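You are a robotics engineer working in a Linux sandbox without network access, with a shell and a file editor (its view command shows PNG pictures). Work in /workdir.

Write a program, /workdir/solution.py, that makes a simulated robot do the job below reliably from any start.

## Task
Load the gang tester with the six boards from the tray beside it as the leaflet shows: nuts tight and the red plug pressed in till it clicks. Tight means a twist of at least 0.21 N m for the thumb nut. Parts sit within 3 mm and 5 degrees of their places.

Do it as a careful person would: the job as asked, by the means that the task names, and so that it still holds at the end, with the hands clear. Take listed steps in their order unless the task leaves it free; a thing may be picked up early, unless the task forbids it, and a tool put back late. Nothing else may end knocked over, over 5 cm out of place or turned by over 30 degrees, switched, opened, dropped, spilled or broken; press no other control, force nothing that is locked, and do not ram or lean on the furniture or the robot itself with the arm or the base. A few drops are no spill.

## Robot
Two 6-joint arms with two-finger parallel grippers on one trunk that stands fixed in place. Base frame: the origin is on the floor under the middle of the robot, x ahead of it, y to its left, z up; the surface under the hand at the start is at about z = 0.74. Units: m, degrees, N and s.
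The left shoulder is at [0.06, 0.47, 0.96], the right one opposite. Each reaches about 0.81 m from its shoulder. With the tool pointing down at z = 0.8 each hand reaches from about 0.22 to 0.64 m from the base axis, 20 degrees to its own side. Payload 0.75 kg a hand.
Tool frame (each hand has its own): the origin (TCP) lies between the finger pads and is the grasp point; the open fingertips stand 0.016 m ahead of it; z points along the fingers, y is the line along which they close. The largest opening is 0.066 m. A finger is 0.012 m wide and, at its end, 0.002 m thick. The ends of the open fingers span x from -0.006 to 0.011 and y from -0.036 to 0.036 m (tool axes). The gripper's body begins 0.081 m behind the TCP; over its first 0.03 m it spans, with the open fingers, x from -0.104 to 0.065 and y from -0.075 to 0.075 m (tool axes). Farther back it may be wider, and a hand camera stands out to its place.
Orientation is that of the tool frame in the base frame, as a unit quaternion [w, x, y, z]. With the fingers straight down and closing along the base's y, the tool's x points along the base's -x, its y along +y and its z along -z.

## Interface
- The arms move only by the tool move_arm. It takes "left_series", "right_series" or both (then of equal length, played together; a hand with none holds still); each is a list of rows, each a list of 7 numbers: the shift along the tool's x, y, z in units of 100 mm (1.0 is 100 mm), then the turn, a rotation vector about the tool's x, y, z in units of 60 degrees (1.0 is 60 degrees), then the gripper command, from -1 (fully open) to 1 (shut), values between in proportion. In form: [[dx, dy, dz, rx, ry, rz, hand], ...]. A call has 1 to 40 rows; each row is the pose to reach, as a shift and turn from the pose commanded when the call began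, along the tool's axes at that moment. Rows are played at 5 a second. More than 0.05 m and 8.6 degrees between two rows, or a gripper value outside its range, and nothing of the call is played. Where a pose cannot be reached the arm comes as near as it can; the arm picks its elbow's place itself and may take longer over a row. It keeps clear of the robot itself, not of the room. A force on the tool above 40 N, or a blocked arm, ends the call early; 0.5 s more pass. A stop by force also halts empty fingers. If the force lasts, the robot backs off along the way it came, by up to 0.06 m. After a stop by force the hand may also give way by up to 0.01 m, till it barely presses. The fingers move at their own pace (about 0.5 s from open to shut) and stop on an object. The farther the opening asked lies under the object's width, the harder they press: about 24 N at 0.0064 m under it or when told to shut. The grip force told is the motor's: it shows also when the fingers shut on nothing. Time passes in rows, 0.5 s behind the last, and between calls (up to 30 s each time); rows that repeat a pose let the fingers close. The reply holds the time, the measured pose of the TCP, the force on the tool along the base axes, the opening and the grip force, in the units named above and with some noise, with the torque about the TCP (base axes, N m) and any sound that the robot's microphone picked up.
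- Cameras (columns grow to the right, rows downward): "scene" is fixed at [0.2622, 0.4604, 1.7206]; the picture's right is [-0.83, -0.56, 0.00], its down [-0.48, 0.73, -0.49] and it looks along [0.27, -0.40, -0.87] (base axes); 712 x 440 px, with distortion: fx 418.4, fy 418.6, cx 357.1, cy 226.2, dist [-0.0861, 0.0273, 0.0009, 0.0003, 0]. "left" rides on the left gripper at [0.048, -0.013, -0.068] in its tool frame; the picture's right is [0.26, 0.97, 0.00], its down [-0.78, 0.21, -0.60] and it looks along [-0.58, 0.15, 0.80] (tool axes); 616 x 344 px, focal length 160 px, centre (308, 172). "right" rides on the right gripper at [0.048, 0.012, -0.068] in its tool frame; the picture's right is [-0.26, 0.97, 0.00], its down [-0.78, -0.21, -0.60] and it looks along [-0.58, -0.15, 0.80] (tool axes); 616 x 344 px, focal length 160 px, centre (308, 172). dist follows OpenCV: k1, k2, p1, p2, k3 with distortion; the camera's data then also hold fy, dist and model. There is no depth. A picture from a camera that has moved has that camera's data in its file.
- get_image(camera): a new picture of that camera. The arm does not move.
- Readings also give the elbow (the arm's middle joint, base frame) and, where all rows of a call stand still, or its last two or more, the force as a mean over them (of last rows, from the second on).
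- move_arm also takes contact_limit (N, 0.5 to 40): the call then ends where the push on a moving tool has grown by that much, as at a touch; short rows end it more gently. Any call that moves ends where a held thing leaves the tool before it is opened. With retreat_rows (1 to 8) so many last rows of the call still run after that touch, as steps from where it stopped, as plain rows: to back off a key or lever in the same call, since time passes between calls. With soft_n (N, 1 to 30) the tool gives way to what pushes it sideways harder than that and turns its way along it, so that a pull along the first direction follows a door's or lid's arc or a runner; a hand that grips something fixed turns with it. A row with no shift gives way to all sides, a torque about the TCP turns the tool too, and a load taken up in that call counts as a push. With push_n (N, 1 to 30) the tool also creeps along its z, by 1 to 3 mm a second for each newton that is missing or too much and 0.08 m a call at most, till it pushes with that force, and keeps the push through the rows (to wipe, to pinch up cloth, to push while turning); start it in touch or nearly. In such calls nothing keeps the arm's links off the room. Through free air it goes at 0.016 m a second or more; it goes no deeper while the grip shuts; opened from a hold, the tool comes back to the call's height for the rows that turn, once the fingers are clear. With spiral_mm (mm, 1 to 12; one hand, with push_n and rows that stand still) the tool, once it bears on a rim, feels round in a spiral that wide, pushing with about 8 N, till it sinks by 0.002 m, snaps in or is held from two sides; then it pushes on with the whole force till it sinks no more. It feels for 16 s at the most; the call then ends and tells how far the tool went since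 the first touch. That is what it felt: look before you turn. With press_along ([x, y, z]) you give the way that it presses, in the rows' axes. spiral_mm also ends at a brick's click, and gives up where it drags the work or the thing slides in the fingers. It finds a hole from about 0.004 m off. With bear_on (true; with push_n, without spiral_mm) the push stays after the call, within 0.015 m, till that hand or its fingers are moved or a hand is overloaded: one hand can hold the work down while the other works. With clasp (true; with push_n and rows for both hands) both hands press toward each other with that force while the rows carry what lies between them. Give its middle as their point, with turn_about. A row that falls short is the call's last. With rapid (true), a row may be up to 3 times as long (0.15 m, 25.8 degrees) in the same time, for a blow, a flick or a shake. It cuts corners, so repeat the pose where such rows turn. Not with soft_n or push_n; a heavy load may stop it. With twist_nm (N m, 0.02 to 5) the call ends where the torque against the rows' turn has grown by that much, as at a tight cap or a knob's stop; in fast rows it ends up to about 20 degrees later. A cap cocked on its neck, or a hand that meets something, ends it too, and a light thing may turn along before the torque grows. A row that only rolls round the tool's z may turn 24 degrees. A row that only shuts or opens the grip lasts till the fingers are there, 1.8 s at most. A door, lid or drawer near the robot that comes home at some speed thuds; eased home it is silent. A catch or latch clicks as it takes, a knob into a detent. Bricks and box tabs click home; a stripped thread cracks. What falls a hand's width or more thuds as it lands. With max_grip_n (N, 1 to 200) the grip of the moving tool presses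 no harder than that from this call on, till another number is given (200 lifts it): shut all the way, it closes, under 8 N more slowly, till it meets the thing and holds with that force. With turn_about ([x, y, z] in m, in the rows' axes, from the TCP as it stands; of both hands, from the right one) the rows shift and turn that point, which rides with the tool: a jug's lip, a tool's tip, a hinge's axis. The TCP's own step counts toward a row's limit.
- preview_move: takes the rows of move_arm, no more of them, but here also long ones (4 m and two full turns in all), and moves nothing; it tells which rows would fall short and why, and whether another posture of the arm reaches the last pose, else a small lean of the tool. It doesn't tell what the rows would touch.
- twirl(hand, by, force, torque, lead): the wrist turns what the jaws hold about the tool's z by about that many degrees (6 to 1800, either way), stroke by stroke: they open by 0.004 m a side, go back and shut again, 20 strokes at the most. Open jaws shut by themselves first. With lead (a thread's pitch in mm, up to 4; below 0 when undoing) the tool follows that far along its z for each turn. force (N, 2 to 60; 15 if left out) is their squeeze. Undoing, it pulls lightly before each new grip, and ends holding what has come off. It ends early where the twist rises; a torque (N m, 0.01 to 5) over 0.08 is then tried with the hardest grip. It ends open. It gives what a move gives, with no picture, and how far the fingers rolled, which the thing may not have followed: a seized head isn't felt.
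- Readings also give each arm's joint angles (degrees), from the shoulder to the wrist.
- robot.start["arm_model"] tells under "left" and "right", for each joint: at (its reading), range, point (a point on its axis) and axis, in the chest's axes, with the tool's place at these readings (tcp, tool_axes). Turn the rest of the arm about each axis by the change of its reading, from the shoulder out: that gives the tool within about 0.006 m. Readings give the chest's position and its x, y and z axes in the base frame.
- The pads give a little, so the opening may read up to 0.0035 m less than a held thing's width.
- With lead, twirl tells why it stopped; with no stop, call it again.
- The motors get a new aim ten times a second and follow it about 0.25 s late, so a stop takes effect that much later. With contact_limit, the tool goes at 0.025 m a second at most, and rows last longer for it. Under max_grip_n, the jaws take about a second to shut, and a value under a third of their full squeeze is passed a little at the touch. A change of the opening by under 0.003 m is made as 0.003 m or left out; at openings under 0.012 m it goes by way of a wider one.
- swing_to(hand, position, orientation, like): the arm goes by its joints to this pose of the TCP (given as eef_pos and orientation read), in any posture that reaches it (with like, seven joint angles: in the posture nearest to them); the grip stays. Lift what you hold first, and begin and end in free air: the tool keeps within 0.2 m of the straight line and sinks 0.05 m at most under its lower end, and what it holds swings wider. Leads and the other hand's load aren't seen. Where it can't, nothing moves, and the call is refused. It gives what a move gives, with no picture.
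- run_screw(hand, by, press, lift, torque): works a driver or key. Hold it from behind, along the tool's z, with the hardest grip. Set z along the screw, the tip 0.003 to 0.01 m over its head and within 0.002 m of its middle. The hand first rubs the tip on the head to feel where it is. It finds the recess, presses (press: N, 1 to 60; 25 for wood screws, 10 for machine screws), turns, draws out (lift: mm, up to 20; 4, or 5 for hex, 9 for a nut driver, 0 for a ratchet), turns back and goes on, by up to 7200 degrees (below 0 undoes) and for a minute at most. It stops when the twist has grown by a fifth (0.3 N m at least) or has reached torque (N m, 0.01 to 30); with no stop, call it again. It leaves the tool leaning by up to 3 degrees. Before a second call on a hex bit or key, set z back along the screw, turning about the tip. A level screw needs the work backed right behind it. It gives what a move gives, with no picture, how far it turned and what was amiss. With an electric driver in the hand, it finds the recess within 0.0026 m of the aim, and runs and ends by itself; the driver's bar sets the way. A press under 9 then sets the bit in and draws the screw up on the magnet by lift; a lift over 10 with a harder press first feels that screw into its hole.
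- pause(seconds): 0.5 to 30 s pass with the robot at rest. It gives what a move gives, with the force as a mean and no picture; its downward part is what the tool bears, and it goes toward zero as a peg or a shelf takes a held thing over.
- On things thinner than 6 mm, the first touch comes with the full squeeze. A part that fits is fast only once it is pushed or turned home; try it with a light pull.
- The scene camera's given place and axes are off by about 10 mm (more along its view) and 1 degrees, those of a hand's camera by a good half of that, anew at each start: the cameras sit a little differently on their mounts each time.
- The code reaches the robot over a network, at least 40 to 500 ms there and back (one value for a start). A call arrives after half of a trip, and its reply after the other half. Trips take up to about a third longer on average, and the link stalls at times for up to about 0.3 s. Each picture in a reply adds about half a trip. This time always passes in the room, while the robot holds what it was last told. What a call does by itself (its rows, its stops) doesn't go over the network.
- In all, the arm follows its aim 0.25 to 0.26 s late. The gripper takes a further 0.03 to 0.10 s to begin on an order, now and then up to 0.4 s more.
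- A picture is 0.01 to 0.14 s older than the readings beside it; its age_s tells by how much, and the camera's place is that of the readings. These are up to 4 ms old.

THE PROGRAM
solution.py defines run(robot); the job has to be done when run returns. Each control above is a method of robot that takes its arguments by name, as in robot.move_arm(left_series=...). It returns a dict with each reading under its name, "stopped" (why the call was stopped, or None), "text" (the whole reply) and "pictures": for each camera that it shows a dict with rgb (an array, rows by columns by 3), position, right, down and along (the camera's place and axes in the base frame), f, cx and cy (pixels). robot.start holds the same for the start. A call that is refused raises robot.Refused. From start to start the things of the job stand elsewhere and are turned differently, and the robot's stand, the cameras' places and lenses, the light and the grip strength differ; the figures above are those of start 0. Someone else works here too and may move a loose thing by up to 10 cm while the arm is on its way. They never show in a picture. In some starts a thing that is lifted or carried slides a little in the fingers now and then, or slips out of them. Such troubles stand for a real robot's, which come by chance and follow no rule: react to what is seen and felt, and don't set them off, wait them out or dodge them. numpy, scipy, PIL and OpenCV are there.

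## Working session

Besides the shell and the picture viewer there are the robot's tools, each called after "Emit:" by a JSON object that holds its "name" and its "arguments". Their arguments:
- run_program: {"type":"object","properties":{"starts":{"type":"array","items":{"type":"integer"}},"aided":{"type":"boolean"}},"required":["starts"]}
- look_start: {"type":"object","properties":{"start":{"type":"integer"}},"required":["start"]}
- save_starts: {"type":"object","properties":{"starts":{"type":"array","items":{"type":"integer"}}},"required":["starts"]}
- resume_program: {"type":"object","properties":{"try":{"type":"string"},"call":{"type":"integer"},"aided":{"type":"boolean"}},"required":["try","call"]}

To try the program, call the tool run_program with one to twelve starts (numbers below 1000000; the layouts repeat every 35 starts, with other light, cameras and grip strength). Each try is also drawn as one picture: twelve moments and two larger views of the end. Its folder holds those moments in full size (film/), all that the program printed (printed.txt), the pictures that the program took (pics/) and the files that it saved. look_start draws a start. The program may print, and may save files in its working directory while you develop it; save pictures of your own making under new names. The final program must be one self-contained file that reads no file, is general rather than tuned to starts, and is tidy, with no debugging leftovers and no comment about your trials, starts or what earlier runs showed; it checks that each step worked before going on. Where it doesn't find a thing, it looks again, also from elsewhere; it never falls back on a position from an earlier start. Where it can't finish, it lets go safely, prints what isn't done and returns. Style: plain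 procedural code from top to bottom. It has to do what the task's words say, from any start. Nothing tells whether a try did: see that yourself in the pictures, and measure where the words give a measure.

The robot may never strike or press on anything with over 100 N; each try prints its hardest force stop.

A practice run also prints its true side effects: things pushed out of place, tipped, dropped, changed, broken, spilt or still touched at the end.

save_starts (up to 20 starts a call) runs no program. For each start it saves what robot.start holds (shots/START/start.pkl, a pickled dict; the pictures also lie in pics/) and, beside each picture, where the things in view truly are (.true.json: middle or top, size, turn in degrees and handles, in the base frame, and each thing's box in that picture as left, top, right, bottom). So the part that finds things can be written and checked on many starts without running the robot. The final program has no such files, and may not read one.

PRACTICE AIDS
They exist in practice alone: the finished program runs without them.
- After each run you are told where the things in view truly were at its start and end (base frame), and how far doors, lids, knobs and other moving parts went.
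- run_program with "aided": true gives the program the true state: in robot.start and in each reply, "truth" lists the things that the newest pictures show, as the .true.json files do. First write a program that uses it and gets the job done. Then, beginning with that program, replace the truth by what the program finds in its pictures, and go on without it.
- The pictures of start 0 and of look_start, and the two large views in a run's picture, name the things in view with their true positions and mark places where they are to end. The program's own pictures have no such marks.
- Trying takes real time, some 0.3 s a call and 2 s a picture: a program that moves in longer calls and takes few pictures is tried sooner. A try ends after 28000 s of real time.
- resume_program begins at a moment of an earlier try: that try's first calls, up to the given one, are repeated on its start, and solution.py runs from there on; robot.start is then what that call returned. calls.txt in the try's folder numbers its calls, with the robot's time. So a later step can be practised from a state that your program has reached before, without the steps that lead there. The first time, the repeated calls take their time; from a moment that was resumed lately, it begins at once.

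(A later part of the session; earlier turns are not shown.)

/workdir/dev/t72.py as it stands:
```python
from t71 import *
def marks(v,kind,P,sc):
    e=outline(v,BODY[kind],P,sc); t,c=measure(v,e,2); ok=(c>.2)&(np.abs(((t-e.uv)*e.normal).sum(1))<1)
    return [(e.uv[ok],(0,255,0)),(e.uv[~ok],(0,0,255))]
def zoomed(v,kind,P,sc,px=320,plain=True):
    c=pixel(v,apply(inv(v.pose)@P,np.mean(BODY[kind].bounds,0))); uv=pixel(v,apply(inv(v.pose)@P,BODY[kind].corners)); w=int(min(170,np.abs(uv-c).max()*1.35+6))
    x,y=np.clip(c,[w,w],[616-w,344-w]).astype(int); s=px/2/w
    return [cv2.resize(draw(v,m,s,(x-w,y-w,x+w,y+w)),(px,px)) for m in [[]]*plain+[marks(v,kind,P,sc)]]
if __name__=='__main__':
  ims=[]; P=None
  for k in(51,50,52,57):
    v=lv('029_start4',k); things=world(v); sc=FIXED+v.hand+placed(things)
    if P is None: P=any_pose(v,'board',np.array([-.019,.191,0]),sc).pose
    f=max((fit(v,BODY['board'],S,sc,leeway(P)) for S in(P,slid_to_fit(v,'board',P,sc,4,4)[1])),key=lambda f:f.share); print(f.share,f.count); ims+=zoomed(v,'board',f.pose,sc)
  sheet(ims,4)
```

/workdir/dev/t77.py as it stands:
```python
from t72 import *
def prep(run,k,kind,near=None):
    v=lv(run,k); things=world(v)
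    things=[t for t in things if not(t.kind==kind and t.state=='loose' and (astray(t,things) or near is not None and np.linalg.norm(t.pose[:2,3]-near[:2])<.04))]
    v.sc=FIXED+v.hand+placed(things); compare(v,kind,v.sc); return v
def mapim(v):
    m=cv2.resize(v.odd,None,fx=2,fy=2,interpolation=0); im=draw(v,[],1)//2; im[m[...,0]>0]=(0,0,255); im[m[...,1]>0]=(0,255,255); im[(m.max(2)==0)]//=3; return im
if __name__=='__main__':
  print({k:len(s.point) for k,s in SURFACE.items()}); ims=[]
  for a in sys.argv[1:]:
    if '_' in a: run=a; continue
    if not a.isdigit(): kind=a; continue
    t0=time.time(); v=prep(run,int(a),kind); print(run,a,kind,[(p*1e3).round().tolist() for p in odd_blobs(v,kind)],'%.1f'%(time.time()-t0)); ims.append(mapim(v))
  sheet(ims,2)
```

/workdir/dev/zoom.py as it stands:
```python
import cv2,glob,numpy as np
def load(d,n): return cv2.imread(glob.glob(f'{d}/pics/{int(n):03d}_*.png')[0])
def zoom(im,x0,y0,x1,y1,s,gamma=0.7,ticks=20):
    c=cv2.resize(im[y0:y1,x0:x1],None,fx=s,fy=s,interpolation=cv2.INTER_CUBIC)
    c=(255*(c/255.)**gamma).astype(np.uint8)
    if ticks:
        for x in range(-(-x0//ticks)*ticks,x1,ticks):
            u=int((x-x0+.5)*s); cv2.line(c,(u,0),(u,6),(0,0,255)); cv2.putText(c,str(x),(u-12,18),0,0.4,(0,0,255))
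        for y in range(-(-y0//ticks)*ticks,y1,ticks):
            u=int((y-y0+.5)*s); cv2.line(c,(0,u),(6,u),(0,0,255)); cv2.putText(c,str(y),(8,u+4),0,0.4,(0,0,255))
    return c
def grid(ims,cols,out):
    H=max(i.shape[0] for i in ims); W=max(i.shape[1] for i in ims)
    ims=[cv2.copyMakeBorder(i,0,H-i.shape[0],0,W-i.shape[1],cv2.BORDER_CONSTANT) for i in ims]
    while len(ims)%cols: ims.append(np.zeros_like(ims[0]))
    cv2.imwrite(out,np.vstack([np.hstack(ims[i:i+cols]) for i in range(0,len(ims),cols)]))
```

```bash
cd /workdir; cat dev/js.sh dev/sl.sh dev/chaos2.py dev/ex17.py dev/hook.py; for s in 22 24 37; do echo "== $s"; dev/js.sh 035_start$s 150 | tail -70; done
```

```text
#!/bin/sh
# js.sh run [width]: compact recovery log
grep -E "PLAN|DROP|EXAM|LAYING|TROUBLE|RESULT|RELEASED|Error" /workdir/runs/$1*/log.txt | grep -v "TROUBLE.*Trouble: the held" | sed -e 's/  */ /g' -e 's/\[ /[/g' -e 's/\. / /g' -e 's/\.\]/]/g' -e 's/\.0\([],]\)/\1/g' -e 's/<run_path>.Trouble: //' -e 's/ cpu.*//' -e 's/ call [0-9]*//' -e 's/^ *\([0-9]*\)\.[0-9]/\1/' -e 's/TROUBLE/!/' -e "s/[',()]//g" | cut -c1-${2:-100}
#!/bin/sh
# compact log view: sl.sh run from to
sed -n "$2,$3p" /workdir/runs/$1*/log.txt | sed -e 's/  */ /g' -e 's/\[ /[/g' -e 's/ \]/]/g' -e 's/\. / /g' -e 's/\.\]/]/g' | cut -c1-${4:-170}
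CH=Record(armed=False,n=0,p=1.0,most=99,route=False,span=(.35,.98),rng=np.random.default_rng(int(time.time()*1e3)%100000+os.getpid()))
@wrap('approach')
def _(g,arm,things,target):
    CH.armed=CH.route and CH.n<CH.most and CH.rng.random()<CH.p; CH.route=False
    try: g(arm,things,target)
    finally: CH.armed=False
@wrap('pick')
def _(g,arm,things,move):
    g(arm,things,move); CH.route=move.target is not None
@wrap('send')
def _(g,arm,aims,**k):
    if not(CH.armed and arm.load and len(aims)>5): return g(arm,aims,**k)
    CH.armed=False; CH.n+=1; n=min(int(CH.rng.uniform(*CH.span)*(len(aims)-2))+1,len(aims)-3); some=aims[:n+3][:40]; n=len(some)-3; gap=arm.gap
    rows=[[*(between(arm.aim,aim)/[.1,.1,.1,60,60,60]).tolist(),1. if i<n else float(np.clip(1-(gap+.008)/.033,-1,1))] for i,aim in enumerate(some)]
    note(arm,arm.robot.move_arm(**{arm.name+'_series':rows})); arm.aim=some[-1]; P=locate(arm)@arm.held; arm.grip=1.; g(arm,[arm.aim]*3); anchor(arm)
    log('DROP',CH.n,arm.load.kind,'at',six(P)[:3].round(),'tilt %.0f'%tilt(P)); raise Trouble('the held thing left the tool')
def fasten(arms,things,nut): pass
@wrap('install')
def _(g,arms,things,kind,seat):
    CH.n=0; CH.most=dict(board=0,head=0,bar=1,nut=1,plug=2)[kind]; CH.p=.6 if kind=='bar' else 1; r=g(arms,things,kind,seat); log('RESULT installed',kind); return r
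LIMIT[0]=3300


# ---- dev hooks
import pickle,time,copy,json,os,traceback
np.set_printoptions(linewidth=220,suppress=True,precision=1)
LOGF=open('log.txt','w'); NV=[0]; MM=np.array([1e3,1e3,1e3,1,1,1]); NOW=[0]; TRUTH=[None]; NC=[0]; TARGET=[np.eye(4)]
def log(*a): print('%6.1f'%NOW[0],*a,file=LOGF,flush=True)
def six(T,A=np.eye(4)):
    return np.r_[(T[:3,3]-A[:3,3])*1e3,Rotation.from_matrix(T[:3,:3]@A[:3,:3].T).as_rotvec(degrees=True)]
def wrap(name):
    def deco(f):
        if name in globals():
            g=globals()[name]; globals()[name]=lambda *a,**k: f(g,*a,**k)
    return deco
class Spy:
    def __init__(s,r): s.r=r; s.start=r.start; s.Refused=r.Refused
    def __getattr__(s,n):
        f=getattr(s.r,n)
        def call(**k):
            NC[0]+=1
            try: out=f(**k)
            except s.Refused as e: log('REFUSED',n,e); raise
            NOW[0]=out.get('t',NOW[0])
            if n=='move_arm': MOVE[0]=out
            if out.get('truth'): TRUTH[0]=out['truth']
            txt=' '.join(l for l in out.get('text','').split('\n') if not l.startswith(('left_','right_','chest','t:')))
            if any('sound' in k or 'hear' in k for k in out): log('KEYS',[(k,out[k]) for k in out if 'sound' in k or 'hear' in k])
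            if out.get('stopped') or any(w in out.get('text','') for w in('sound','click','thud','crack','short','heard')) or n not in('move_arm','get_image','swing_to'): log('TEXT',n,'|',txt[:400])
            return out
        return call
NAMES=dict(board='board',head='head',bar='bar',nut='nut',plug='plug')
def true_of(kind,P):
    tr=TRUTH[0]
    if not tr: return ''
    tr=tr['things'] if isinstance(tr,dict) else tr
    c=[(np.array(t['centre'])-[.5585,-.0298,.74],t) for t in tr if NAMES[kind] in t['name']]
    if not c: return ''
    p,t=min(c,key=lambda c:np.linalg.norm(c[0]-P[:3,3]))
    return 'TRUE %s y%d t%d'%((p*1e3).round(1),t['yaw'],t['tilt']) if np.linalg.norm(p-P[:3,3])<.04 else 'TRUE far'
@wrap('slide')
def _(g,arm,T,*a,**k):
    A=locate(arm); g(arm,T,*a,**k); log('  slide',arm.name[0],'by',six(T,A)[:3],'err',six(locate(arm),T),'F',arm.force)
@wrap('travel')
def _(g,arm,things,q,*a,**k):
    t0=time.process_time(); g(arm,things,q,*a,**k); T=locate(arm,q); log('  travel',arm.name[0],(T[:3,3]*1e3).round(),'err',six(locate(arm),T),'q',arm.q.round(),'cpu %.1f'%(time.process_time()-t0))
@wrap('set_fingers')
def _(g,arm,gap,**k):
    A=locate(arm); g(arm,gap,**k); log('  fingers %.0f ->%.1f'%(gap*1e3,arm.gap*1e3),'moved',six(locate(arm),A)[:3],'F',arm.force)
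@wrap('look')
def _(g,arm,things):
    A=locate(arm); v=g(arm,things); NV[0]+=1; arm.innov=six(locate(arm),A); arm.placed=v.placed
    if not arm.load: log('  look',NV[0],'call',NC[0],v.placed,arm.innov[:3])
    os.makedirs('views',exist_ok=True)
    pickle.dump(dict(rgb=np.clip(v.rgb,0,255).astype(np.uint8),pose=v.pose,T=locate(arm),gap=float(arm.gap),held=arm.held,load=arm.load and arm.load.kind,name=arm.name,q=arm.q,truth=TRUTH[0],
                     things=[(t.kind,t.state,t.pose) for t in things if t.state!='held']),open('views/%d.pkl'%NV[0],'wb'))
    return v
@wrap('check_load')
def _(g,arm,things):
    H=arm.held; P=g(arm,things); f=FOUND[0]
    log('  load v%d'%NV[0],'+' if arm.placed else '-','%.2f/%d'%(f.share,f.count),'slip',(between(H,arm.held)*MM)[[0,2,4]],'off',six(P,TARGET[0]),'up %.1f'%(1e3*standing_off(arm.load.kind,P,TARGET[0])),'Fz %.0f'%arm.force[2],true_of(arm.load.kind,P)); return P
@wrap('release')
def _(g,arm,things,*a):
    t=arm.load
    try: return g(arm,things,*a)
    finally: f=FOUND[0]; log('RELEASED',t.kind,'%.2f/%d'%(f.share,f.count),six(t.pose,a[0]),'up %.1f'%(1e3*standing_off(t.kind,t.pose,a[0])),true_of(t.kind,t.pose))
FOUND=[None]
for _n in('fit_load','inspect'):
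    @wrap(_n)
    def _(g,*a): FOUND[0]=g(*a); return FOUND[0]
@wrap('identify')
def _(g,views,kind,near,scene):
    t0=time.process_time(); P=g(views,kind,near,scene); w=[unit(v.pose[:3,3]-near[:3,3]) for v in views]
    pickle.dump((NV[0]-len(views)+1,NV[0],kind,near,P),open('exam_%d.pkl'%NV[0],'wb'))
    log('EXAM v%d'%NV[0],kind,six(near)[:3].round(),'apart',[round(np.degrees(np.arccos(np.clip(w[i]@w[i-1],-1,1)))) for i in range(len(w))],None if P is None else ((apply(P,middle(kind)[:3,3])*1e3).round(),'tilt %.0f'%tilt(P),'%.2f %.2f'%(polish(views,kind,P,scene)[1],agreement(views,kind,P))),true_of(kind,near if P is None else P),'cpu %.1f'%(time.process_time()-t0)); return P
@wrap('follow')
def _(g,things,view,thing):
    P=thing.pose; g(things,view,thing); log('  follow v%d'%NV[0],thing.view is view,six(thing.pose,P),'%.2f'%agreement([view],thing.kind,thing.pose))
@wrap('odd_blobs')
def _(g,view,kind):
    r=g(view,kind); log('  blobs',kind,[(p*1e3).round().tolist() for p in r]); return r
@wrap('drag')
def _(g,arm,things,move):
    g(arm,things,move); log('RESULT drag')
@wrap('survey')
def _(g,*a): log('SURVEY'); return g(*a)
@wrap('update_all')
def _(g,things,view):
    old={id(t):t.pose for t in things}; keep=list(things); t0=time.process_time(); g(things,view)
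    log('  update',''.join('%s%d '%(k,len(loose(things,k))) for k in LOOKS),'new',[(t.kind,six(t.pose)[[0,1,2,5]].round().tolist()) for t in things if id(t) not in old and t.kind!='tray' and NV[0]],'gone',[t.kind for t in keep if t.merit==0],'cpu %.1f'%(time.process_time()-t0))
def desc(o):
    if o is None or o.cost==np.inf: return None
    if o.width<0: return 'DRAG %s c%.1f from %s by %s'%(o.arm.name[0],o.cost,six(o.source)[:3].round(),(o.shift*1e3).round())
    if o.target is None: return 'RIGHT %s c%.1f from %s tilt %.0f hand %.0f camup %.1f w%.0f'%(o.arm.name[0],o.cost,six(o.source)[:3].round(),tilt(o.source),180-tilt(o.source@o.G),(o.source@o.G)[2,0],o.width*1e3)
    z=o.G[:3,2]; return '%s c%.1f p%.0f %s from %s to %s'%(o.arm.name[0],o.cost,np.degrees(np.arctan2(z[0],-z[2])),'flip' if o.G[1,1]<0 else '',six(o.source)[[0,1,2,5]].round(),six(o.target)[[0,1,2,5]].round())
@wrap('plan')
def _(g,arms,things,kind,*a):
    t0=time.process_time(); o=g(arms,things,kind,*a); log('PLAN',kind,desc(o),'call',NC[0],'cpu %.1f'%(time.process_time()-t0))
    if o and getattr(o,'target',None) is not None: TARGET[0]=o.target
    return o
def tilt(T): return np.degrees(np.arccos(np.clip(T[2,2],-1,1)))
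@wrap('laying')
def _(g,arm,things):
    t0=time.process_time(); P=g(arm,things); TARGET[0]=P; log('LAYING',six(P)[:3].round(),'tilt %.0f hand %.0f'%(tilt(P),180-tilt(P@inv(arm.held))),'cpu %.1f'%(time.process_time()-t0)); return P
@wrap('recover')
def _(g,*a,**k):
    log('TROUBLE',traceback.format_exc().strip().split('\n')[-1]); return g(*a,**k)
def save_state(arms,things,tag):
    ts=[Record(**{**vars(t),'view':None}) for t in things]
    pickle.dump(([{**{k:v for k,v in vars(a).items() if k!='robot'},'load':next((c for c,t in zip(ts,things) if t is a.load),None)} for a in arms],ts,NC[0]),open('state_%s.pkl'%tag,'wb')); log('STATE',tag,'call',NC[0],'cpu %.0f real %.0f'%(time.process_time(),time.time()-T0))
def load_state(robot,path):
    A,things,NC[0]=pickle.load(open(path,'rb')); [vars(t).setdefault('sure',True) for t in things]; return [Record(robot=robot,**{'heard':'',**a}) for a in A],things
T0=time.time()
job=run
SEAT=[0]
@wrap('install')
def _(g,arms,things,kind,seat):
    k=[i for i,(a,b) in enumerate(seats()) if np.allclose(b,seat)][0]
    if k==0: log([(t.kind,six(t.pose)[[0,1,2,5]].round().tolist()) for t in things])
    save_state(arms,things,k); return g(arms,things,kind,seat)
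@wrap('gauge')
def _(g,arm,things,nut):
    z=nut.pose[2,3]; r=g(arm,things,nut); log('  gauge %.1f -> %.1f'%(z*1e3,nut.pose[2,3]*1e3),r,true_of('nut',nut.pose)); return r
@wrap('swing')
def _(g,arm,centre,last,**k):
    first=facing(arm); st=''
    try: g(arm,centre,last,**k)
    except Trouble as t: st='STALL'; raise
    finally:
        if k: log('  swing %.0f>%.0f at %.0f %s gap %.1f Tz %.2f'%(first,last,facing(arm),st or 'free',arm.gap*1e3,MOVE[0][arm.name+'_torque'][2]),'F',arm.force,'err',six(locate(arm),frame(centre,rz(facing(arm)))@TURNING)[:3])
MOVE=[None]
@wrap('tighten')
def _(g,arm,things,nut):
    r=g(arm,things,nut); log('RESULT tighten',arm.name,r,'%.1f'%(nut.pose[2,3]*1e3)); return r
@wrap('press_home')
def _(g,arm):
    r=g(arm); log('RESULT press',r,arm.heard,'F',arm.force); return r
def main(robot): job(robot)
def find_state(robot,pattern):
    import glob
    c=[]
    for f in glob.glob('/workdir/runs/%s/state_*.pkl'%pattern):
        A,things,n=pickle.load(open(f,'rb'))
        c.append((sum(np.abs(forward(a['side'],a['q'])[:3,3]-robot.start[a['name']+'_eef_pos']).sum() for a in A),f))
    log('RESUME',min(c)); return min(c)[1]
def resume(pattern):
    global main
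    def main(robot):
        global prepare,seats
        path=find_state(robot,pattern); arms,things=load_state(robot,path); first=int(path.split('_')[-1][:-4]); NOW[0]=robot.start['t']
        if not any(t.kind=='leaflet' for t in things): things.append(fixture('leaflet',pickle.load(open('/workdir/dev/leaflets.pkl','rb'))[path.split('/')[-2]]))
        prepare=lambda robot:(arms,things)
        ALL=seats; calls=[0]
        def some():
            calls[0]+=1; return ALL()[first:] if calls[0]==1 else ALL()
        seats=some; job(robot)
def run(robot):
    robot=Spy(robot)
    try: main(robot)
    except Exception: log(traceback.format_exc()); print(traceback.format_exc()[-400:])
class Stop(BaseException): pass
LIMIT=[1e9]
_call=Spy.__getattr__
def _ga(s,n):
    if NOW[0]>LIMIT[0]: log('LIMIT'); raise Stop
    return _call(s,n)
Spy.__getattr__=_ga
_run=run
def run(robot):
    try: _run(robot)
    except Stop: pass
== 22
794 RELEASED head 0.93/527 [-0.2 0.3 0.2 -0.2 0.1 -0.2] up 0.3 TRUE [32.5 81.8 69 ] y-90 t0
794 RESULT installed head
794 PLAN head r c1.8 p-6 from [0 -291 1 1] to [-210 30 0 60]
836 RELEASED head 0.95/622 [-1.1 0.8 0.3 0 0 -0.1] up 0.3 TRUE [-211.5 30.8 11 ] y-30 t0
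836 PLAN head l c2.3 p-21 from [-211 31 0 60] to [-33 82 58 180]
884 RELEASED head 0.91/506 [0.3 0.1 -0.1 -0.1 -0 0.2] up -0.1 TRUE [-33.5 81.8 69 ] y90 t0
884 RESULT installed head
884 PLAN head r c3.4 p18 flip from [-19 -224 1 2] to [33 -82 58 0]
927 RELEASED head 0.91/557 [-0.3 -0.3 0.1 0 -0 0 ] up 0.1 TRUE [31.5 -82.2 69 ] y-90 t0
927 RESULT installed head
927 PLAN head r c2.1 p-9 from [-98 -234 -1 -24] to [-33 -82 58 180]
972 RELEASED head 0.90/543 [0.2 -0.2 -0.2 0.1 -0.1 -0.3] up -0.2 TRUE [-33.5 -82.2 69 ] y90 t0
972 RESULT installed head
972 PLAN bar r c2.7 p36 flip from [95 -288 1 -15] to [0 0 76 0]
1007 RELEASED bar 0.97/214 [0.9 0.7 -0.3 0.1 0.1 -0.1] up -0.3 TRUE [0.5 0.8 82 ] y-90 t0
1007 RESULT installed bar
1007 PLAN bar r c3.3 p-24 from [85 -227 -2 -173] to [-210 30 0 -90]
1047 RELEASED bar 1.00/241 [1.8 1.2 0.5 -0 0.2 0.1] up 0.6 TRUE [-208.5 30.8 6 ] y0 t0
1047 PLAN bar l c2.6 p-30 from [-208 31 1 90] to [0 82 76 180]
1089 DROP 1 bar at [-68 51 141] tilt 41
1115 EXAM v162 bar [-65 20 56] apart [57 67 55] array[-70. 18. 75] tilt 91 0.84 0.88 TRUE [-70.5 16.8 74 ] y-87 t90
1115 PLAN bar DRAG r c0.9 from [-64 17 75] by [-120 0 0]
1148 RESULT drag
1168 EXAM v168 bar [-185 17 74] apart [64 75 106] None TRUE far
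1194 EXAM v171 bar [-88 -3 60] apart [65 74 81] array[-88. 15. 68] tilt 1 0.83 0.83 TRUE [-87.5 15.8 68 ] y180 t0
1194 PLAN bar l c2.9 p-30 from [-88 15 62 90] to [0 82 76 180]
1254 RELEASED bar 0.96/206 [0.5 -0.2 0.4 -0.1 -0.1 0.2] up 0.4 TRUE [0.5 81.8 82 ] y-90 t0
1254 RESULT installed bar
1254 PLAN bar r c4.2 p-12 flip from [127 -354 0 -171] to [-210 30 0 150]
1289 DROP 1 bar at [-182 19 133] tilt 1
1292 PLAN bar r c2.7 p15 flip from [-223 -83 -1 -170] to [0 -82 76 0]
1330 RELEASED bar 0.92/224 [1 0.9 -0.1 -0 0.1 0.1] up -0.0 TRUE [0.5 -81.2 82 ] y90 t180
1330 RESULT installed bar
1330 PLAN nut r c2.0 p-30 from [139 -492 0 130] to [0 0 96 -160]
1353 DROP 1 nut at [-2 1 132] tilt 0
1375 EXAM v198 nut [72 -78 59] apart [24 68 46] array[72. -74. 71] tilt 89 0.87 0.45 TRUE far
1375 PLAN nut DRAG r c6.3 from [65 -74 71] by [-8 29 0]
1396 RESULT drag
1412 EXAM v204 nut [56 -46 71] apart [29 58 87] None TRUE far
1433 EXAM v207 nut [5 -9 55] apart [46 75 29] None TRUE far
1463 EXAM v210 nut [6 72 57] apart [32 45 54] None TRUE far
1498 EXAM v214 nut [107 -71 56] apart [30 54 28] array[103. -73. 69] tilt 179 0.90 0.12 TRUE far
1498 PLAN nut RIGHT r c25.5 from [103 -73 76] tilt 179 hand 44 camup -0.7 w28
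1517 LAYING [-210 30 14] tilt 84 hand 51
1559 EXAM v223 nut [-215 42 2] apart [60 61 98] array[-212. 40. 16] tilt 90 0.88 0.44 TRUE far
1559 PLAN nut RIGHT l c8.5 from [-212 33 16] tilt 90 hand 49 camup -0.7 w28
1589 ! stopped in row 5 left hand: the held thing left the tool; the commanded pose is now the measured one
1613 EXAM v229 nut [-208 27 -0] apart [50 58 68] array[-209. 38. 8] tilt 1 0.98 0.53 TRUE far
1613 PLAN nut r c1.9 p-30 from [-210 38 1 -104] to [0 0 96 -160]
1667 RELEASED nut 0.94/141 [0.3 -0.1 0.4 0 0 0.5] up 0.5 TRUE far
1667 RESULT installed nut
1667 PLAN nut r c2.7 p-45 from [77 -436 -0 106] to [0 82 96 -120]
1695 DROP 1 nut at [14 58 166] tilt 12
1724 EXAM v244 nut [5 -21 57] apart [1 0 0] None TRUE far
1781 EXAM v252 nut [6 22 54] apart [1 0 1] None TRUE far
1816 PLAN nut r c3.8 p48 flip from [206 -301 -1 6] to [0 82 96 60]
1858 RELEASED nut 0.91/137 [-0.2 0.1 0.5 0 -0 0.2] up 0.5 TRUE far
1858 RESULT installed nut
1884 EXAM v267 nut [-73 -48 53] apart [57 75 52] None TRUE far
1910 EXAM v271 nut [3 61 56] apart [1 1 0] None TRUE far
1963 EXAM v279 nut [8 -54 54] apart [2 1 1] None TRUE far
1998 PLAN nut None
2022 EXAM v288 nut [29 35 56] apart [0 0 0] array[27. -43. 65] tilt 90 0.81 0.09 TRUE far
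2022 PLAN nut None
2039 EXAM v292 nut [2 -22 54] apart [4 23 24] None TRUE far
2054 EXAM v295 nut [20 -50 52] apart [0 0 0] None TRUE far
2123 PLAN nut None
2178 EXAM v315 nut [4 -19 58] apart [5 23 24] None TRUE far
2228 EXAM v322 nut [4 -97 54] apart [29 57 30] None TRUE far
2228 PLAN nut None
== 24
894 PLAN bar r c2.8 p36 flip from [114 -336 1 3] to [0 0 76 0]
926 RELEASED bar 0.99/206 [-0.1 -0.2 -0.1 0.1 0.2 -0.2] up 0.1 TRUE [-0.5 -0.2 82 ] y-90 t0
926 RESULT installed bar
926 PLAN bar r c2.7 p-15 from [112 -279 0 178] to [-210 30 0 -90]
963 RELEASED bar 1.00/231 [-0.2 -0.4 0.1 0.3 0.1 -0.1] up 0.3 TRUE [-210.5 28.8 6 ] y0 t0
963 PLAN bar l c2.7 p27 flip from [-210 30 0 -90] to [0 82 76 0]
1001 DROP 1 bar at [-85 45 143] tilt 43
1065 PLAN bar r c3.6 p18 flip from [100 -223 -1 -10] to [-210 30 0 90]
1102 RELEASED bar 0.91/230 [6.6 11.7 24.6 -0 -0.4 0.1] up 24.7 TRUE [-204.5 40.8 30 ] y0 t0
1127 EXAM v175 bar [-182 55 4] apart [57 45 49] None TRUE [-204.5 40.8 30 ] y0 t0
1192 PLAN bar l c2.1 p-27 from [-204 41 24 90] to [0 82 76 180]
1215 ! stopped in row 4 left hand: the held thing left the tool; the commanded pose is now the measured one
1253 EXAM v194 bar [-205 30 3] apart [52 57 95] array[-211. 24. 12] tilt 89 0.86 0.90 TRUE [-210.5 23.8 12 ] y-45 t90
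1253 PLAN bar DRAG r c0.0 from [-215 28 12] by [-18 -68 0]
1284 RESULT drag
1305 EXAM v200 bar [-233 -38 15] apart [55 63 118] array[-227. -36. 12] tilt 90 1.00 0.84 TRUE [-227.5 -36.2 12 ] y-38 t90
1305 PLAN bar DRAG r c0.0 from [-223 -40 12] by [10 -17 0]
1322 RESULT drag
1344 EXAM v206 bar [-212 -56 12] apart [52 65 111] array[-222. -45. 12] tilt 89 1.00 0.85 TRUE [-221.5 -46.2 12 ] y-128 t90
1344 PLAN bar DRAG r c0.0 from [-217 -49 12] by [5 -19 0]
1362 RESULT drag
1384 EXAM v212 bar [-211 -68 12] apart [53 65 112] array[-221. -52. 12] tilt 89 0.99 0.86 TRUE [-220.5 -53.2 12 ] y-41 t90
1384 PLAN bar DRAG r c0.0 from [-216 -56 12] by [-19 5 0]
1402 RESULT drag
1425 EXAM v218 bar [-234 -51 12] apart [53 65 119] array[-230. -55. 12] tilt 90 0.97 0.81 TRUE [-229.5 -55.2 12 ] y-102 t90
1425 PLAN bar DRAG r c0.0 from [-225 -59 12] by [14 -14 0]
1442 RESULT drag
1464 EXAM v224 bar [-210 -73 12] apart [53 64 111] array[-221. -62. 12] tilt 90 1.00 0.86 TRUE [-220.5 -63.2 12 ] y-41 t90
1464 PLAN bar DRAG r c0.0 from [-216 -66 12] by [-14 14 0]
1482 RESULT drag
1507 EXAM v230 bar [-229 -52 11] apart [53 65 111] array[-220. -55. 13] tilt 91 1.00 0.95 TRUE [-219.5 -56.2 12 ] y-111 t90
1507 PLAN bar DRAG r c0.0 from [-216 -59 13] by [-14 14 0]
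1524 RESULT drag
1547 EXAM v236 bar [-229 -45 12] apart [53 65 111] array[-221. -49. 12] tilt 91 0.99 0.87 TRUE [-220.5 -49.2 12 ] y-43 t90
1547 PLAN bar DRAG r c0.0 from [-217 -53 12] by [-19 5 0]
1565 RESULT drag
1588 EXAM v242 bar [-236 -47 12] apart [52 63 116] array[-232. -54. 14] tilt 90 0.96 0.80 TRUE [-232.5 -55.2 12 ] y138 t90
1588 PLAN bar DRAG r c0.0 from [-228 -58 14] by [14 -14 0]
1607 RESULT drag
1629 EXAM v248 bar [-213 -70 15] apart [53 65 111] array[-235. -41. 6] tilt 0 0.97 0.78 TRUE [-233.5 -43.2 6 ] y-42 t0
1629 PLAN bar l c3.1 p-27 from [-235 -41 0 48] to [0 82 76 180]
1679 RELEASED bar 0.95/219 [0.9 -0.8 0.2 -0.1 0.1 0 ] up 0.2 TRUE [0.5 80.8 82 ] y90 t0
1679 RESULT installed bar
1679 PLAN bar r c2.6 p-15 from [-210 73 -1 -158] to [0 -82 76 180]
1716 RELEASED bar 0.91/217 [0.9 0.3 0.8 -0 -0 0 ] up 0.9 TRUE [0.5 -82.2 82 ] y90 t0
1716 RESULT installed bar
1716 PLAN nut r c2.5 p27 flip from [135 -482 -2 -23] to [0 0 96 60]
1741 DROP 1 nut at [55 -78 131] tilt 27
1770 EXAM v271 nut [-105 -10 56] apart [61 67 103] None TRUE far
1797 EXAM v276 nut [-1 -58 50] apart [1 1 1] None TRUE far
1842 EXAM v282 nut [-77 -619 -0] apart [66 68 81] None TRUE far
1876 EXAM v288 nut [3 24 53] apart [1 2 1] None TRUE far
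1890 PLAN nut r c1.9 p27 flip from [75 -415 0 -44] to [0 0 96 60]
1925 RELEASED nut 0.98/124 [0.1 0.3 0.6 -0 0 0.2] up 0.7 TRUE [-0.5 -0.2 103 ] y26 t0
1925 RESULT installed nut
1996 EXAM v308 nut [-22 -55 54] apart [22 81 64] None TRUE far
2040 EXAM v313 nut [143 -163 0] apart [1 1 0] array[141. -153. 14] tilt 92 0.37 0.84 TRUE far
2040 PLAN nut r c2.9 p-45 from [148 -426 -1 148] to [0 82 96 -120]
2071 DROP 1 nut at [133 -185 137] tilt 80
2095 EXAM v320 nut [154 -216 -1] apart [46 49 51] array[154. -218. 7] tilt 1 0.92 0.46 TRUE far
2095 PLAN nut r c2.9 p-45 from [154 -218 -1 -144] to [0 82 96 -120]
2128 RELEASED nut 0.95/130 [0.1 -0.1 0.7 0 -0 0.3] up 0.7 TRUE far
2128 RESULT installed nut
2128 PLAN nut None
2193 PLAN nut None
2247 EXAM v350 nut [4 57 53] apart [1 0 1] None TRUE far
2262 PLAN nut None
2289 EXAM v359 nut [2 58 53] apart [1 0 2] None TRUE far
2322 EXAM v365 nut [7 23 55] apart [2 1 1] None TRUE far
2351 PLAN nut None
== 37
1075 DROP 1 bar at [-211 -48 67] tilt 0
1078 PLAN bar r c3.6 p27 flip from [136 -233 0 -16] to [-210 -50 0 90]
1120 RELEASED bar 1.00/231 [0.9 1 -0.9 0.1 0.1 0.1] up -0.8 TRUE [-210.5 -49.2 6 ] y0 t0
1120 PLAN bar l c3.0 p-30 from [-209 -49 -1 90] to [0 82 76 180]
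1178 RELEASED bar 0.99/205 [0.2 -0.7 0.1 -0.1 0.2 0.6] up 0.3 TRUE [-0.5 80.8 82 ] y91 t0
1178 RESULT installed bar
1178 PLAN bar DRAG r c0.0 from [-157 -66 -0] by [-40 0 0]
1211 RESULT drag
1236 EXAM v171 bar [-195 -66 -1] apart [49 56 84] array[-190. -88. 6] tilt 0 0.97 0.97 TRUE [-190.5 -88.2 6 ] y-172 t0
1236 PLAN bar r c2.4 p-12 from [-190 -88 -0 -82] to [0 -82 76 180]
1268 DROP 1 bar at [-1 -82 130] tilt 0
1295 EXAM v178 bar [-55 -123 49] apart [69 70 80] array[-62. -122. 58] tilt 46 0.72 0.95 TRUE [-62.5 -123.2 58 ] y90 t45
1295 PLAN bar DRAG r c0.0 from [-62 -118 53] by [-120 0 0]
1328 RESULT drag
1357 EXAM v184 bar [-183 -118 54] apart [61 74 126] array[-152. -102. 35] tilt 37 0.77 0.77 TRUE [-152.5 -102.2 36 ] y67 t37
1357 PLAN bar r c1.5 p-12 from [-148 -102 31 -24] to [0 -82 76 180]
1401 RELEASED bar 0.91/226 [1.2 0.9 -0.1 0 -0.1 -0.2] up -0.1 TRUE [0.5 -81.2 82 ] y-90 t0
1401 RESULT installed bar
1401 PLAN nut r c2.0 p27 flip from [101 -422 -0 -10] to [0 0 96 20]
1425 DROP 1 nut at [-0 3 131] tilt 0
1449 EXAM v200 nut [6 60 55] apart [2 23 24] None TRUE far
1493 EXAM v206 nut [55 -31 57] apart [24 46 26] array[56. -41. 59] tilt 90 0.66 0.36 TRUE far
1493 PLAN nut DRAG r c8.0 from [54 -48 59] by [20 2 0]
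1513 RESULT drag
1524 EXAM v212 nut [73 -46 59] apart [3 26 26] None TRUE far
1561 EXAM v218 nut [4 57 53] apart [1 1 1] None TRUE far
1589 EXAM v222 nut [54 -30 57] apart [46 46 1] None TRUE far
1635 PLAN nut r c1.9 p27 flip from [53 -365 -0 -3] to [0 0 96 20]
1670 RELEASED nut 0.93/128 [0.2 0.1 0.6 -0 0 0.2] up 0.6 TRUE [-0.5 -0.2 103 ] y-76 t0
1670 RESULT installed nut
1691 EXAM v240 nut [6 -20 57] apart [6 22 23] None TRUE far
1705 EXAM v243 nut [5 64 56] apart [2 1 1] None TRUE far
1753 EXAM v249 nut [54 -30 57] apart [0 66 66] None TRUE far
1786 EXAM v254 nut [6 22 55] apart [1 1 0] None TRUE far
1817 PLAN nut r c3.1 p42 flip from [-32 -505 -2 31] to [0 82 96 60]
1851 DROP 1 nut at [54 -37 130] tilt 2
1883 EXAM v265 nut [-4 68 54] apart [41 23 63] None TRUE far
1912 EXAM v268 nut [73 -143 48] apart [45 54 76] array[81. -148. 54] tilt 2 0.93 0.62 TRUE far
1939 EXAM v272 nut [6 -21 57] apart [0 2 2] None TRUE far
1963 EXAM v276 nut [-1 -59 49] apart [1 0 0] None TRUE far
1992 EXAM v281 nut [53 -31 57] apart [1 1 0] None TRUE far
2033 EXAM v288 nut [3 22 53] apart [1 0 0] None TRUE far
2047 PLAN nut r c2.6 p42 flip from [81 -148 46 53] to [0 82 96 60]
2088 RELEASED nut 0.92/130 [-0.2 0.1 0.4 -0 -0 0.3] up 0.4 TRUE far
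2088 RESULT installed nut
2127 EXAM v304 nut [5 -25 55] apart [4 23 24] None TRUE far
2153 EXAM v308 nut [52 -30 57] apart [1 2 1] None TRUE far
2187 EXAM v312 nut [5 -94 54] apart [32 83 104] None TRUE far
2232 EXAM v316 nut [4 -62 55] apart [1 40 40] None TRUE far
2273 PLAN nut None
2326 EXAM v330 nut [7 56 57] apart [1 1 1] None TRUE far
2366 EXAM v336 nut [53 -31 57] apart [1 0 1] None TRUE far
2393 EXAM v339 nut [83 -616 -0] apart [68 72 82] None TRUE far
2425 EXAM v343 nut [4 -90 53] apart [17 84 97] array[8. -35. 61] tilt 93 0.82 0.02 TRUE far
2425 PLAN nut RIGHT r c13.7 from [8 -27 61] tilt 93 hand 27 camup -0.5 w28
2441 ! the fingers missed a nut
2486 EXAM v349 nut [8 -23 61] apart [6 22 24] None TRUE far
2513 EXAM v353 nut [6 57 56] apart [0 1 1] None TRUE far
2555 EXAM v359 nut [55 -31 58] apart [0 1 1] None TRUE far
2579 EXAM v363 nut [5 -23 56] apart [1 1 0] None TRUE far
2644 EXAM v371 nut [5 99 52] apart [21 33 13] None TRUE far
2644 PLAN nut None
2689 EXAM v378 nut [4 -60 52] apart [1 1 0] None TRUE far
2705 EXAM v381 nut [3 24 53] apart [1 1 1] None TRUE far
2766 EXAM v390 nut [55 -30 57] apart [1 1 1] None TRUE far
2779 PLAN nut None
2803 EXAM v396 nut [5 61 55] apart [1 1 0] None TRUE far
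2826 EXAM v399 nut [12 -25 56] apart [0 0 0] None TRUE far
2868 EXAM v405 nut [57 -30 57] apart [0 2 2] None TRUE far
2913 PLAN nut None
```

```bash
cd /workdir; cat dev/t86.py dev/core.py dev/show.py; cd dev; python show.py 2 2 035_start37 197 198 204 205 && echo ok
```

```text
from t72 import *
from t77 import mapim
def exam(run,k):
    a,b,kind,near,P=pickle.load(open(glob.glob(f'/workdir/runs/{run}*/exam_{k}.pkl')[0],'rb')); views=[lv(run,i) for i in range(a,b+1)]
    for v in views: th=world(v)
    th=[t for t in th if not np.allclose(t.pose,near)]; return views,kind,near,obstacles(th)
def allex(run): return [(d.split('/')[-2],int(d.split('_')[-1][:-4])) for d in sorted(glob.glob(f'/workdir/runs/{run}*/exam_*.pkl'),key=lambda d:(d.split('/')[-2],int(d.split('_')[-1][:-4])))]
def report(run,k,ims=None):
    views,kind,near,sc=exam(run,k); t0=time.time(); P=identify(views,kind,near,sc)
    print(run[4:],k,kind,'%.0fs'%(time.time()-t0),'None' if P is None else 'tilt %.0f %s %.2f %.2f %s'%(tilt(P),(apply(P,middle(kind)[:3,3])*1e3).round(),polish(views,kind,P,sc)[1],agreement(views,kind,P),truth(views[1],kind,P)),flush=True)
    if ims is not None:
        for v in views: ims+=zoomed(v,kind,near if P is None else P,sc+v.hand,200)
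if __name__=='__main__':
    ims=[]
    for a in sys.argv[1:]:
        if not a.isdigit() or a[0]=='0': run=a
        else: report(run,int(a),ims)
    sheet(ims,6)
import sys,pickle,json,glob,os,time
sys.path.insert(0,'/workdir/dev')
from zoom import *
for _f in sorted(glob.glob('/workdir/src/p*.py')): exec(compile(open(_f).read(),_f,'exec'))
np.set_printoptions(linewidth=200,suppress=True,precision=2)
def draw(view,items,s=2,crop=None,gamma=.7):
    im=cv2.resize(np.clip(view.rgb,0,255).astype(np.uint8)[...,::-1],None,fx=s,fy=s,interpolation=cv2.INTER_CUBIC); im=(255*(im/255.)**gamma).astype(np.uint8)
    for uv,c in items:
        for u in uv: cv2.circle(im,tuple(np.round((u+.5)*s*8-4).astype(int).tolist()),7,c,-1,cv2.LINE_AA,3)
    if crop: im=im[int(crop[1]*s):int(crop[3]*s),int(crop[0]*s):int(crop[2]*s)]
    return im
def picpose(p): return frame(p['position'],Rotation.from_matrix(np.array([p['right'],p['down'],p['along']]).T).as_matrix())
def read_pose(r,h): return frame(r[h+'_eef_pos'],Rotation.from_quat(np.roll(r[h+'_orientation'],-1)).as_matrix())
def mkview(rgb,pose): return Record(rgb=rgb.astype(np.float32),pose=pose,f=159.5,centre=np.array([307.5,171.5]),slopes={})
SIDE={'left':-1,'right':1}
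def ortho(view,T,z,x0,x1,y0,y1,res=.0005,gamma=.6,tick=.02):
    xs=np.arange(x1,x0,-res); ys=np.arange(y1,y0,-res); X,Y=np.meshgrid(xs,ys,indexing='ij')
    uv=pixel(view,apply(inv(view.pose)@T,np.c_[X.ravel(),Y.ravel(),np.full(X.size,z)])).reshape(*X.shape,2).astype(np.float32)
    im=cv2.remap(view.rgb,uv[...,0],uv[...,1],cv2.INTER_CUBIC); im=(255*(np.clip(im,0,255)/255)**gamma).astype(np.uint8)[...,::-1].copy()
    for x in np.arange(np.ceil(x0/tick),x1/tick)*tick:
        u=int((x1-x)/res); cv2.line(im,(0,u),(8,u),(0,0,255)); cv2.putText(im,'%d'%round(x*1e3),(10,u+4),0,.35,(0,0,255))
    for y in np.arange(np.ceil(y0/tick),y1/tick)*tick:
        u=int((y1-y)/res); cv2.line(im,(u,0),(u,8),(0,0,255)); cv2.putText(im,'%d'%round(y*1e3),(u-10,20),0,.35,(0,0,255))
    return im
def truths(n):
    th=json.load(open(f'shots/{n}/pics/000_scene.true.json'))['things']; return th
def lv(run,k):
    d=pickle.load(open(glob.glob(f'/workdir/runs/{run}*/views/{k}.pkl')[0],'rb')); v=mkview(d['rgb'],d['pose']); v.d=Record(**d); return v
from core import *
def show(run,k,s=1.5,crop=None):
    v=lv(run,k); d=v.d; hand=fingers(d.T,d.gap); ts=[(BODY[t[0]],t[2]) for t in d.things]
    load=[(BODY[d.load],d.T@d.held)] if d.load else []
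    items=[(outline(v,TESTER,np.eye(4),hand+ts+load+[(TABLE,np.eye(4))]).uv,(0,255,0))]
    for b in load: items.append((outline(v,*b,FIXED+hand+ts).uv,(0,0,255)))
    for t,b in zip(d.things,ts):
        if t[1]=='loose' or t[0]=='tray': items.append((outline(v,*b,FIXED+hand+[o for o in ts if o is not b]).uv,(255,0,255)))
    im=draw(v,items,s,crop); cv2.putText(im,'%s v%d'%(run[4:],k),(5,15),0,.5,(0,0,255),1); return im
def sheet(ims,cols):
    while len(ims)%cols: ims.append(ims[0]*0)
    cv2.imwrite('/workdir/v/n.png',np.vstack([np.hstack(ims[i:i+cols]) for i in range(0,len(ims),cols)]))
if __name__=='__main__':
    s=float(sys.argv[1]); cols=int(sys.argv[2]); ims=[]
    for a in sys.argv[3:]:
        if '_' in a: run=a
        else: ims.append(show(run,int(a),s))
    sheet(ims,cols)
ok
```

```bash
cd /workdir/dev; cat t72.py t77.py | head -60; grep -n "blobs" ../runs/035_start37/log.txt | head -20; ls ../runs/035_start37
```

```text
from t71 import *
def marks(v,kind,P,sc):
    e=outline(v,BODY[kind],P,sc); t,c=measure(v,e,2); ok=(c>.2)&(np.abs(((t-e.uv)*e.normal).sum(1))<1)
    return [(e.uv[ok],(0,255,0)),(e.uv[~ok],(0,0,255))]
def zoomed(v,kind,P,sc,px=320,plain=True):
    c=pixel(v,apply(inv(v.pose)@P,np.mean(BODY[kind].bounds,0))); uv=pixel(v,apply(inv(v.pose)@P,BODY[kind].corners)); w=int(min(170,np.abs(uv-c).max()*1.35+6))
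    x,y=np.clip(c,[w,w],[616-w,344-w]).astype(int); s=px/2/w
    return [cv2.resize(draw(v,m,s,(x-w,y-w,x+w,y+w)),(px,px)) for m in [[]]*plain+[marks(v,kind,P,sc)]]
if __name__=='__main__':
  ims=[]; P=None
  for k in(51,50,52,57):
    v=lv('029_start4',k); things=world(v); sc=FIXED+v.hand+placed(things)
    if P is None: P=any_pose(v,'board',np.array([-.019,.191,0]),sc).pose
    f=max((fit(v,BODY['board'],S,sc,leeway(P)) for S in(P,slid_to_fit(v,'board',P,sc,4,4)[1])),key=lambda f:f.share); print(f.share,f.count); ims+=zoomed(v,'board',f.pose,sc)
  sheet(ims,4)
from t72 import *
def prep(run,k,kind,near=None):
    v=lv(run,k); things=world(v)
    things=[t for t in things if not(t.kind==kind and t.state=='loose' and (astray(t,things) or near is not None and np.linalg.norm(t.pose[:2,3]-near[:2])<.04))]
    v.sc=FIXED+v.hand+placed(things); compare(v,kind,v.sc); return v
def mapim(v):
    m=cv2.resize(v.odd,None,fx=2,fy=2,interpolation=0); im=draw(v,[],1)//2; im[m[...,0]>0]=(0,0,255); im[m[...,1]>0]=(0,255,255); im[(m.max(2)==0)]//=3; return im
if __name__=='__main__':
  print({k:len(s.point) for k,s in SURFACE.items()}); ims=[]
  for a in sys.argv[1:]:
    if '_' in a: run=a; continue
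    if not a.isdigit(): kind=a; continue
    t0=time.time(); v=prep(run,int(a),kind); print(run,a,kind,[(p*1e3).round().tolist() for p in odd_blobs(v,kind)],'%.1f'%(time.time()-t0)); ims.append(mapim(v))
  sheet(ims,2)
385: 977.4   blobs bar [[114.0, -185.0, 11.0]]
507:1270.8   blobs bar [[-55.0, -123.0, 55.0]]
573:1428.0   blobs nut []
577:1433.0   blobs nut [[6.0, 60.0, 62.0]]
588:1460.7   blobs nut []
592:1468.5   blobs nut [[5.0, 58.0, 60.0]]
596:1476.0   blobs nut [[55.0, -31.0, 64.0]]
625:1524.3   blobs nut []
629:1537.2   blobs nut []
633:1541.9   blobs nut []
637:1550.2   blobs nut [[4.0, 57.0, 61.0]]
648:1573.6   blobs nut [[54.0, -30.0, 65.0]]
659:1602.3   blobs nut [[54.0, -31.0, 64.0]]
664:1610.3   blobs nut []
668:1615.0   blobs nut []
672:1623.1   blobs nut []
676:1631.0   blobs nut []
680:1635.6   blobs nut []
704:1670.1   blobs nut []
708:1675.8   blobs nut [[6.0, -20.0, 65.0], [5.0, 64.0, 64.0]]
calls.txt
exam_139.pkl
exam_171.pkl
exam_178.pkl
exam_184.pkl
exam_200.pkl
exam_206.pkl
exam_212.pkl
exam_218.pkl
exam_222.pkl
exam_240.pkl
exam_243.pkl
exam_249.pkl
exam_254.pkl
exam_265.pkl
exam_268.pkl
exam_272.pkl
exam_276.pkl
exam_281.pkl
exam_288.pkl
exam_304.pkl
exam_308.pkl
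exam_312.pkl
exam_316.pkl
exam_330.pkl
exam_336.pkl
exam_339.pkl
exam_343.pkl
exam_349.pkl
exam_353.pkl
exam_359.pkl
exam_363.pkl
exam_371.pkl
exam_378.pkl
exam_381.pkl
exam_390.pkl
exam_396.pkl
exam_399.pkl
exam_405.pkl
film
film.png
log.txt
pics
printed.txt
solution.py
state_0.pkl
state_1.pkl
state_10.pkl
state_11.pkl
state_12.pkl
state_13.pkl
state_14.pkl
state_15.pkl
state_16.pkl
state_17.pkl
state_2.pkl
state_3.pkl
state_4.pkl
state_5.pkl
state_6.pkl
state_7.pkl
state_8.pkl
state_9.pkl
views
```

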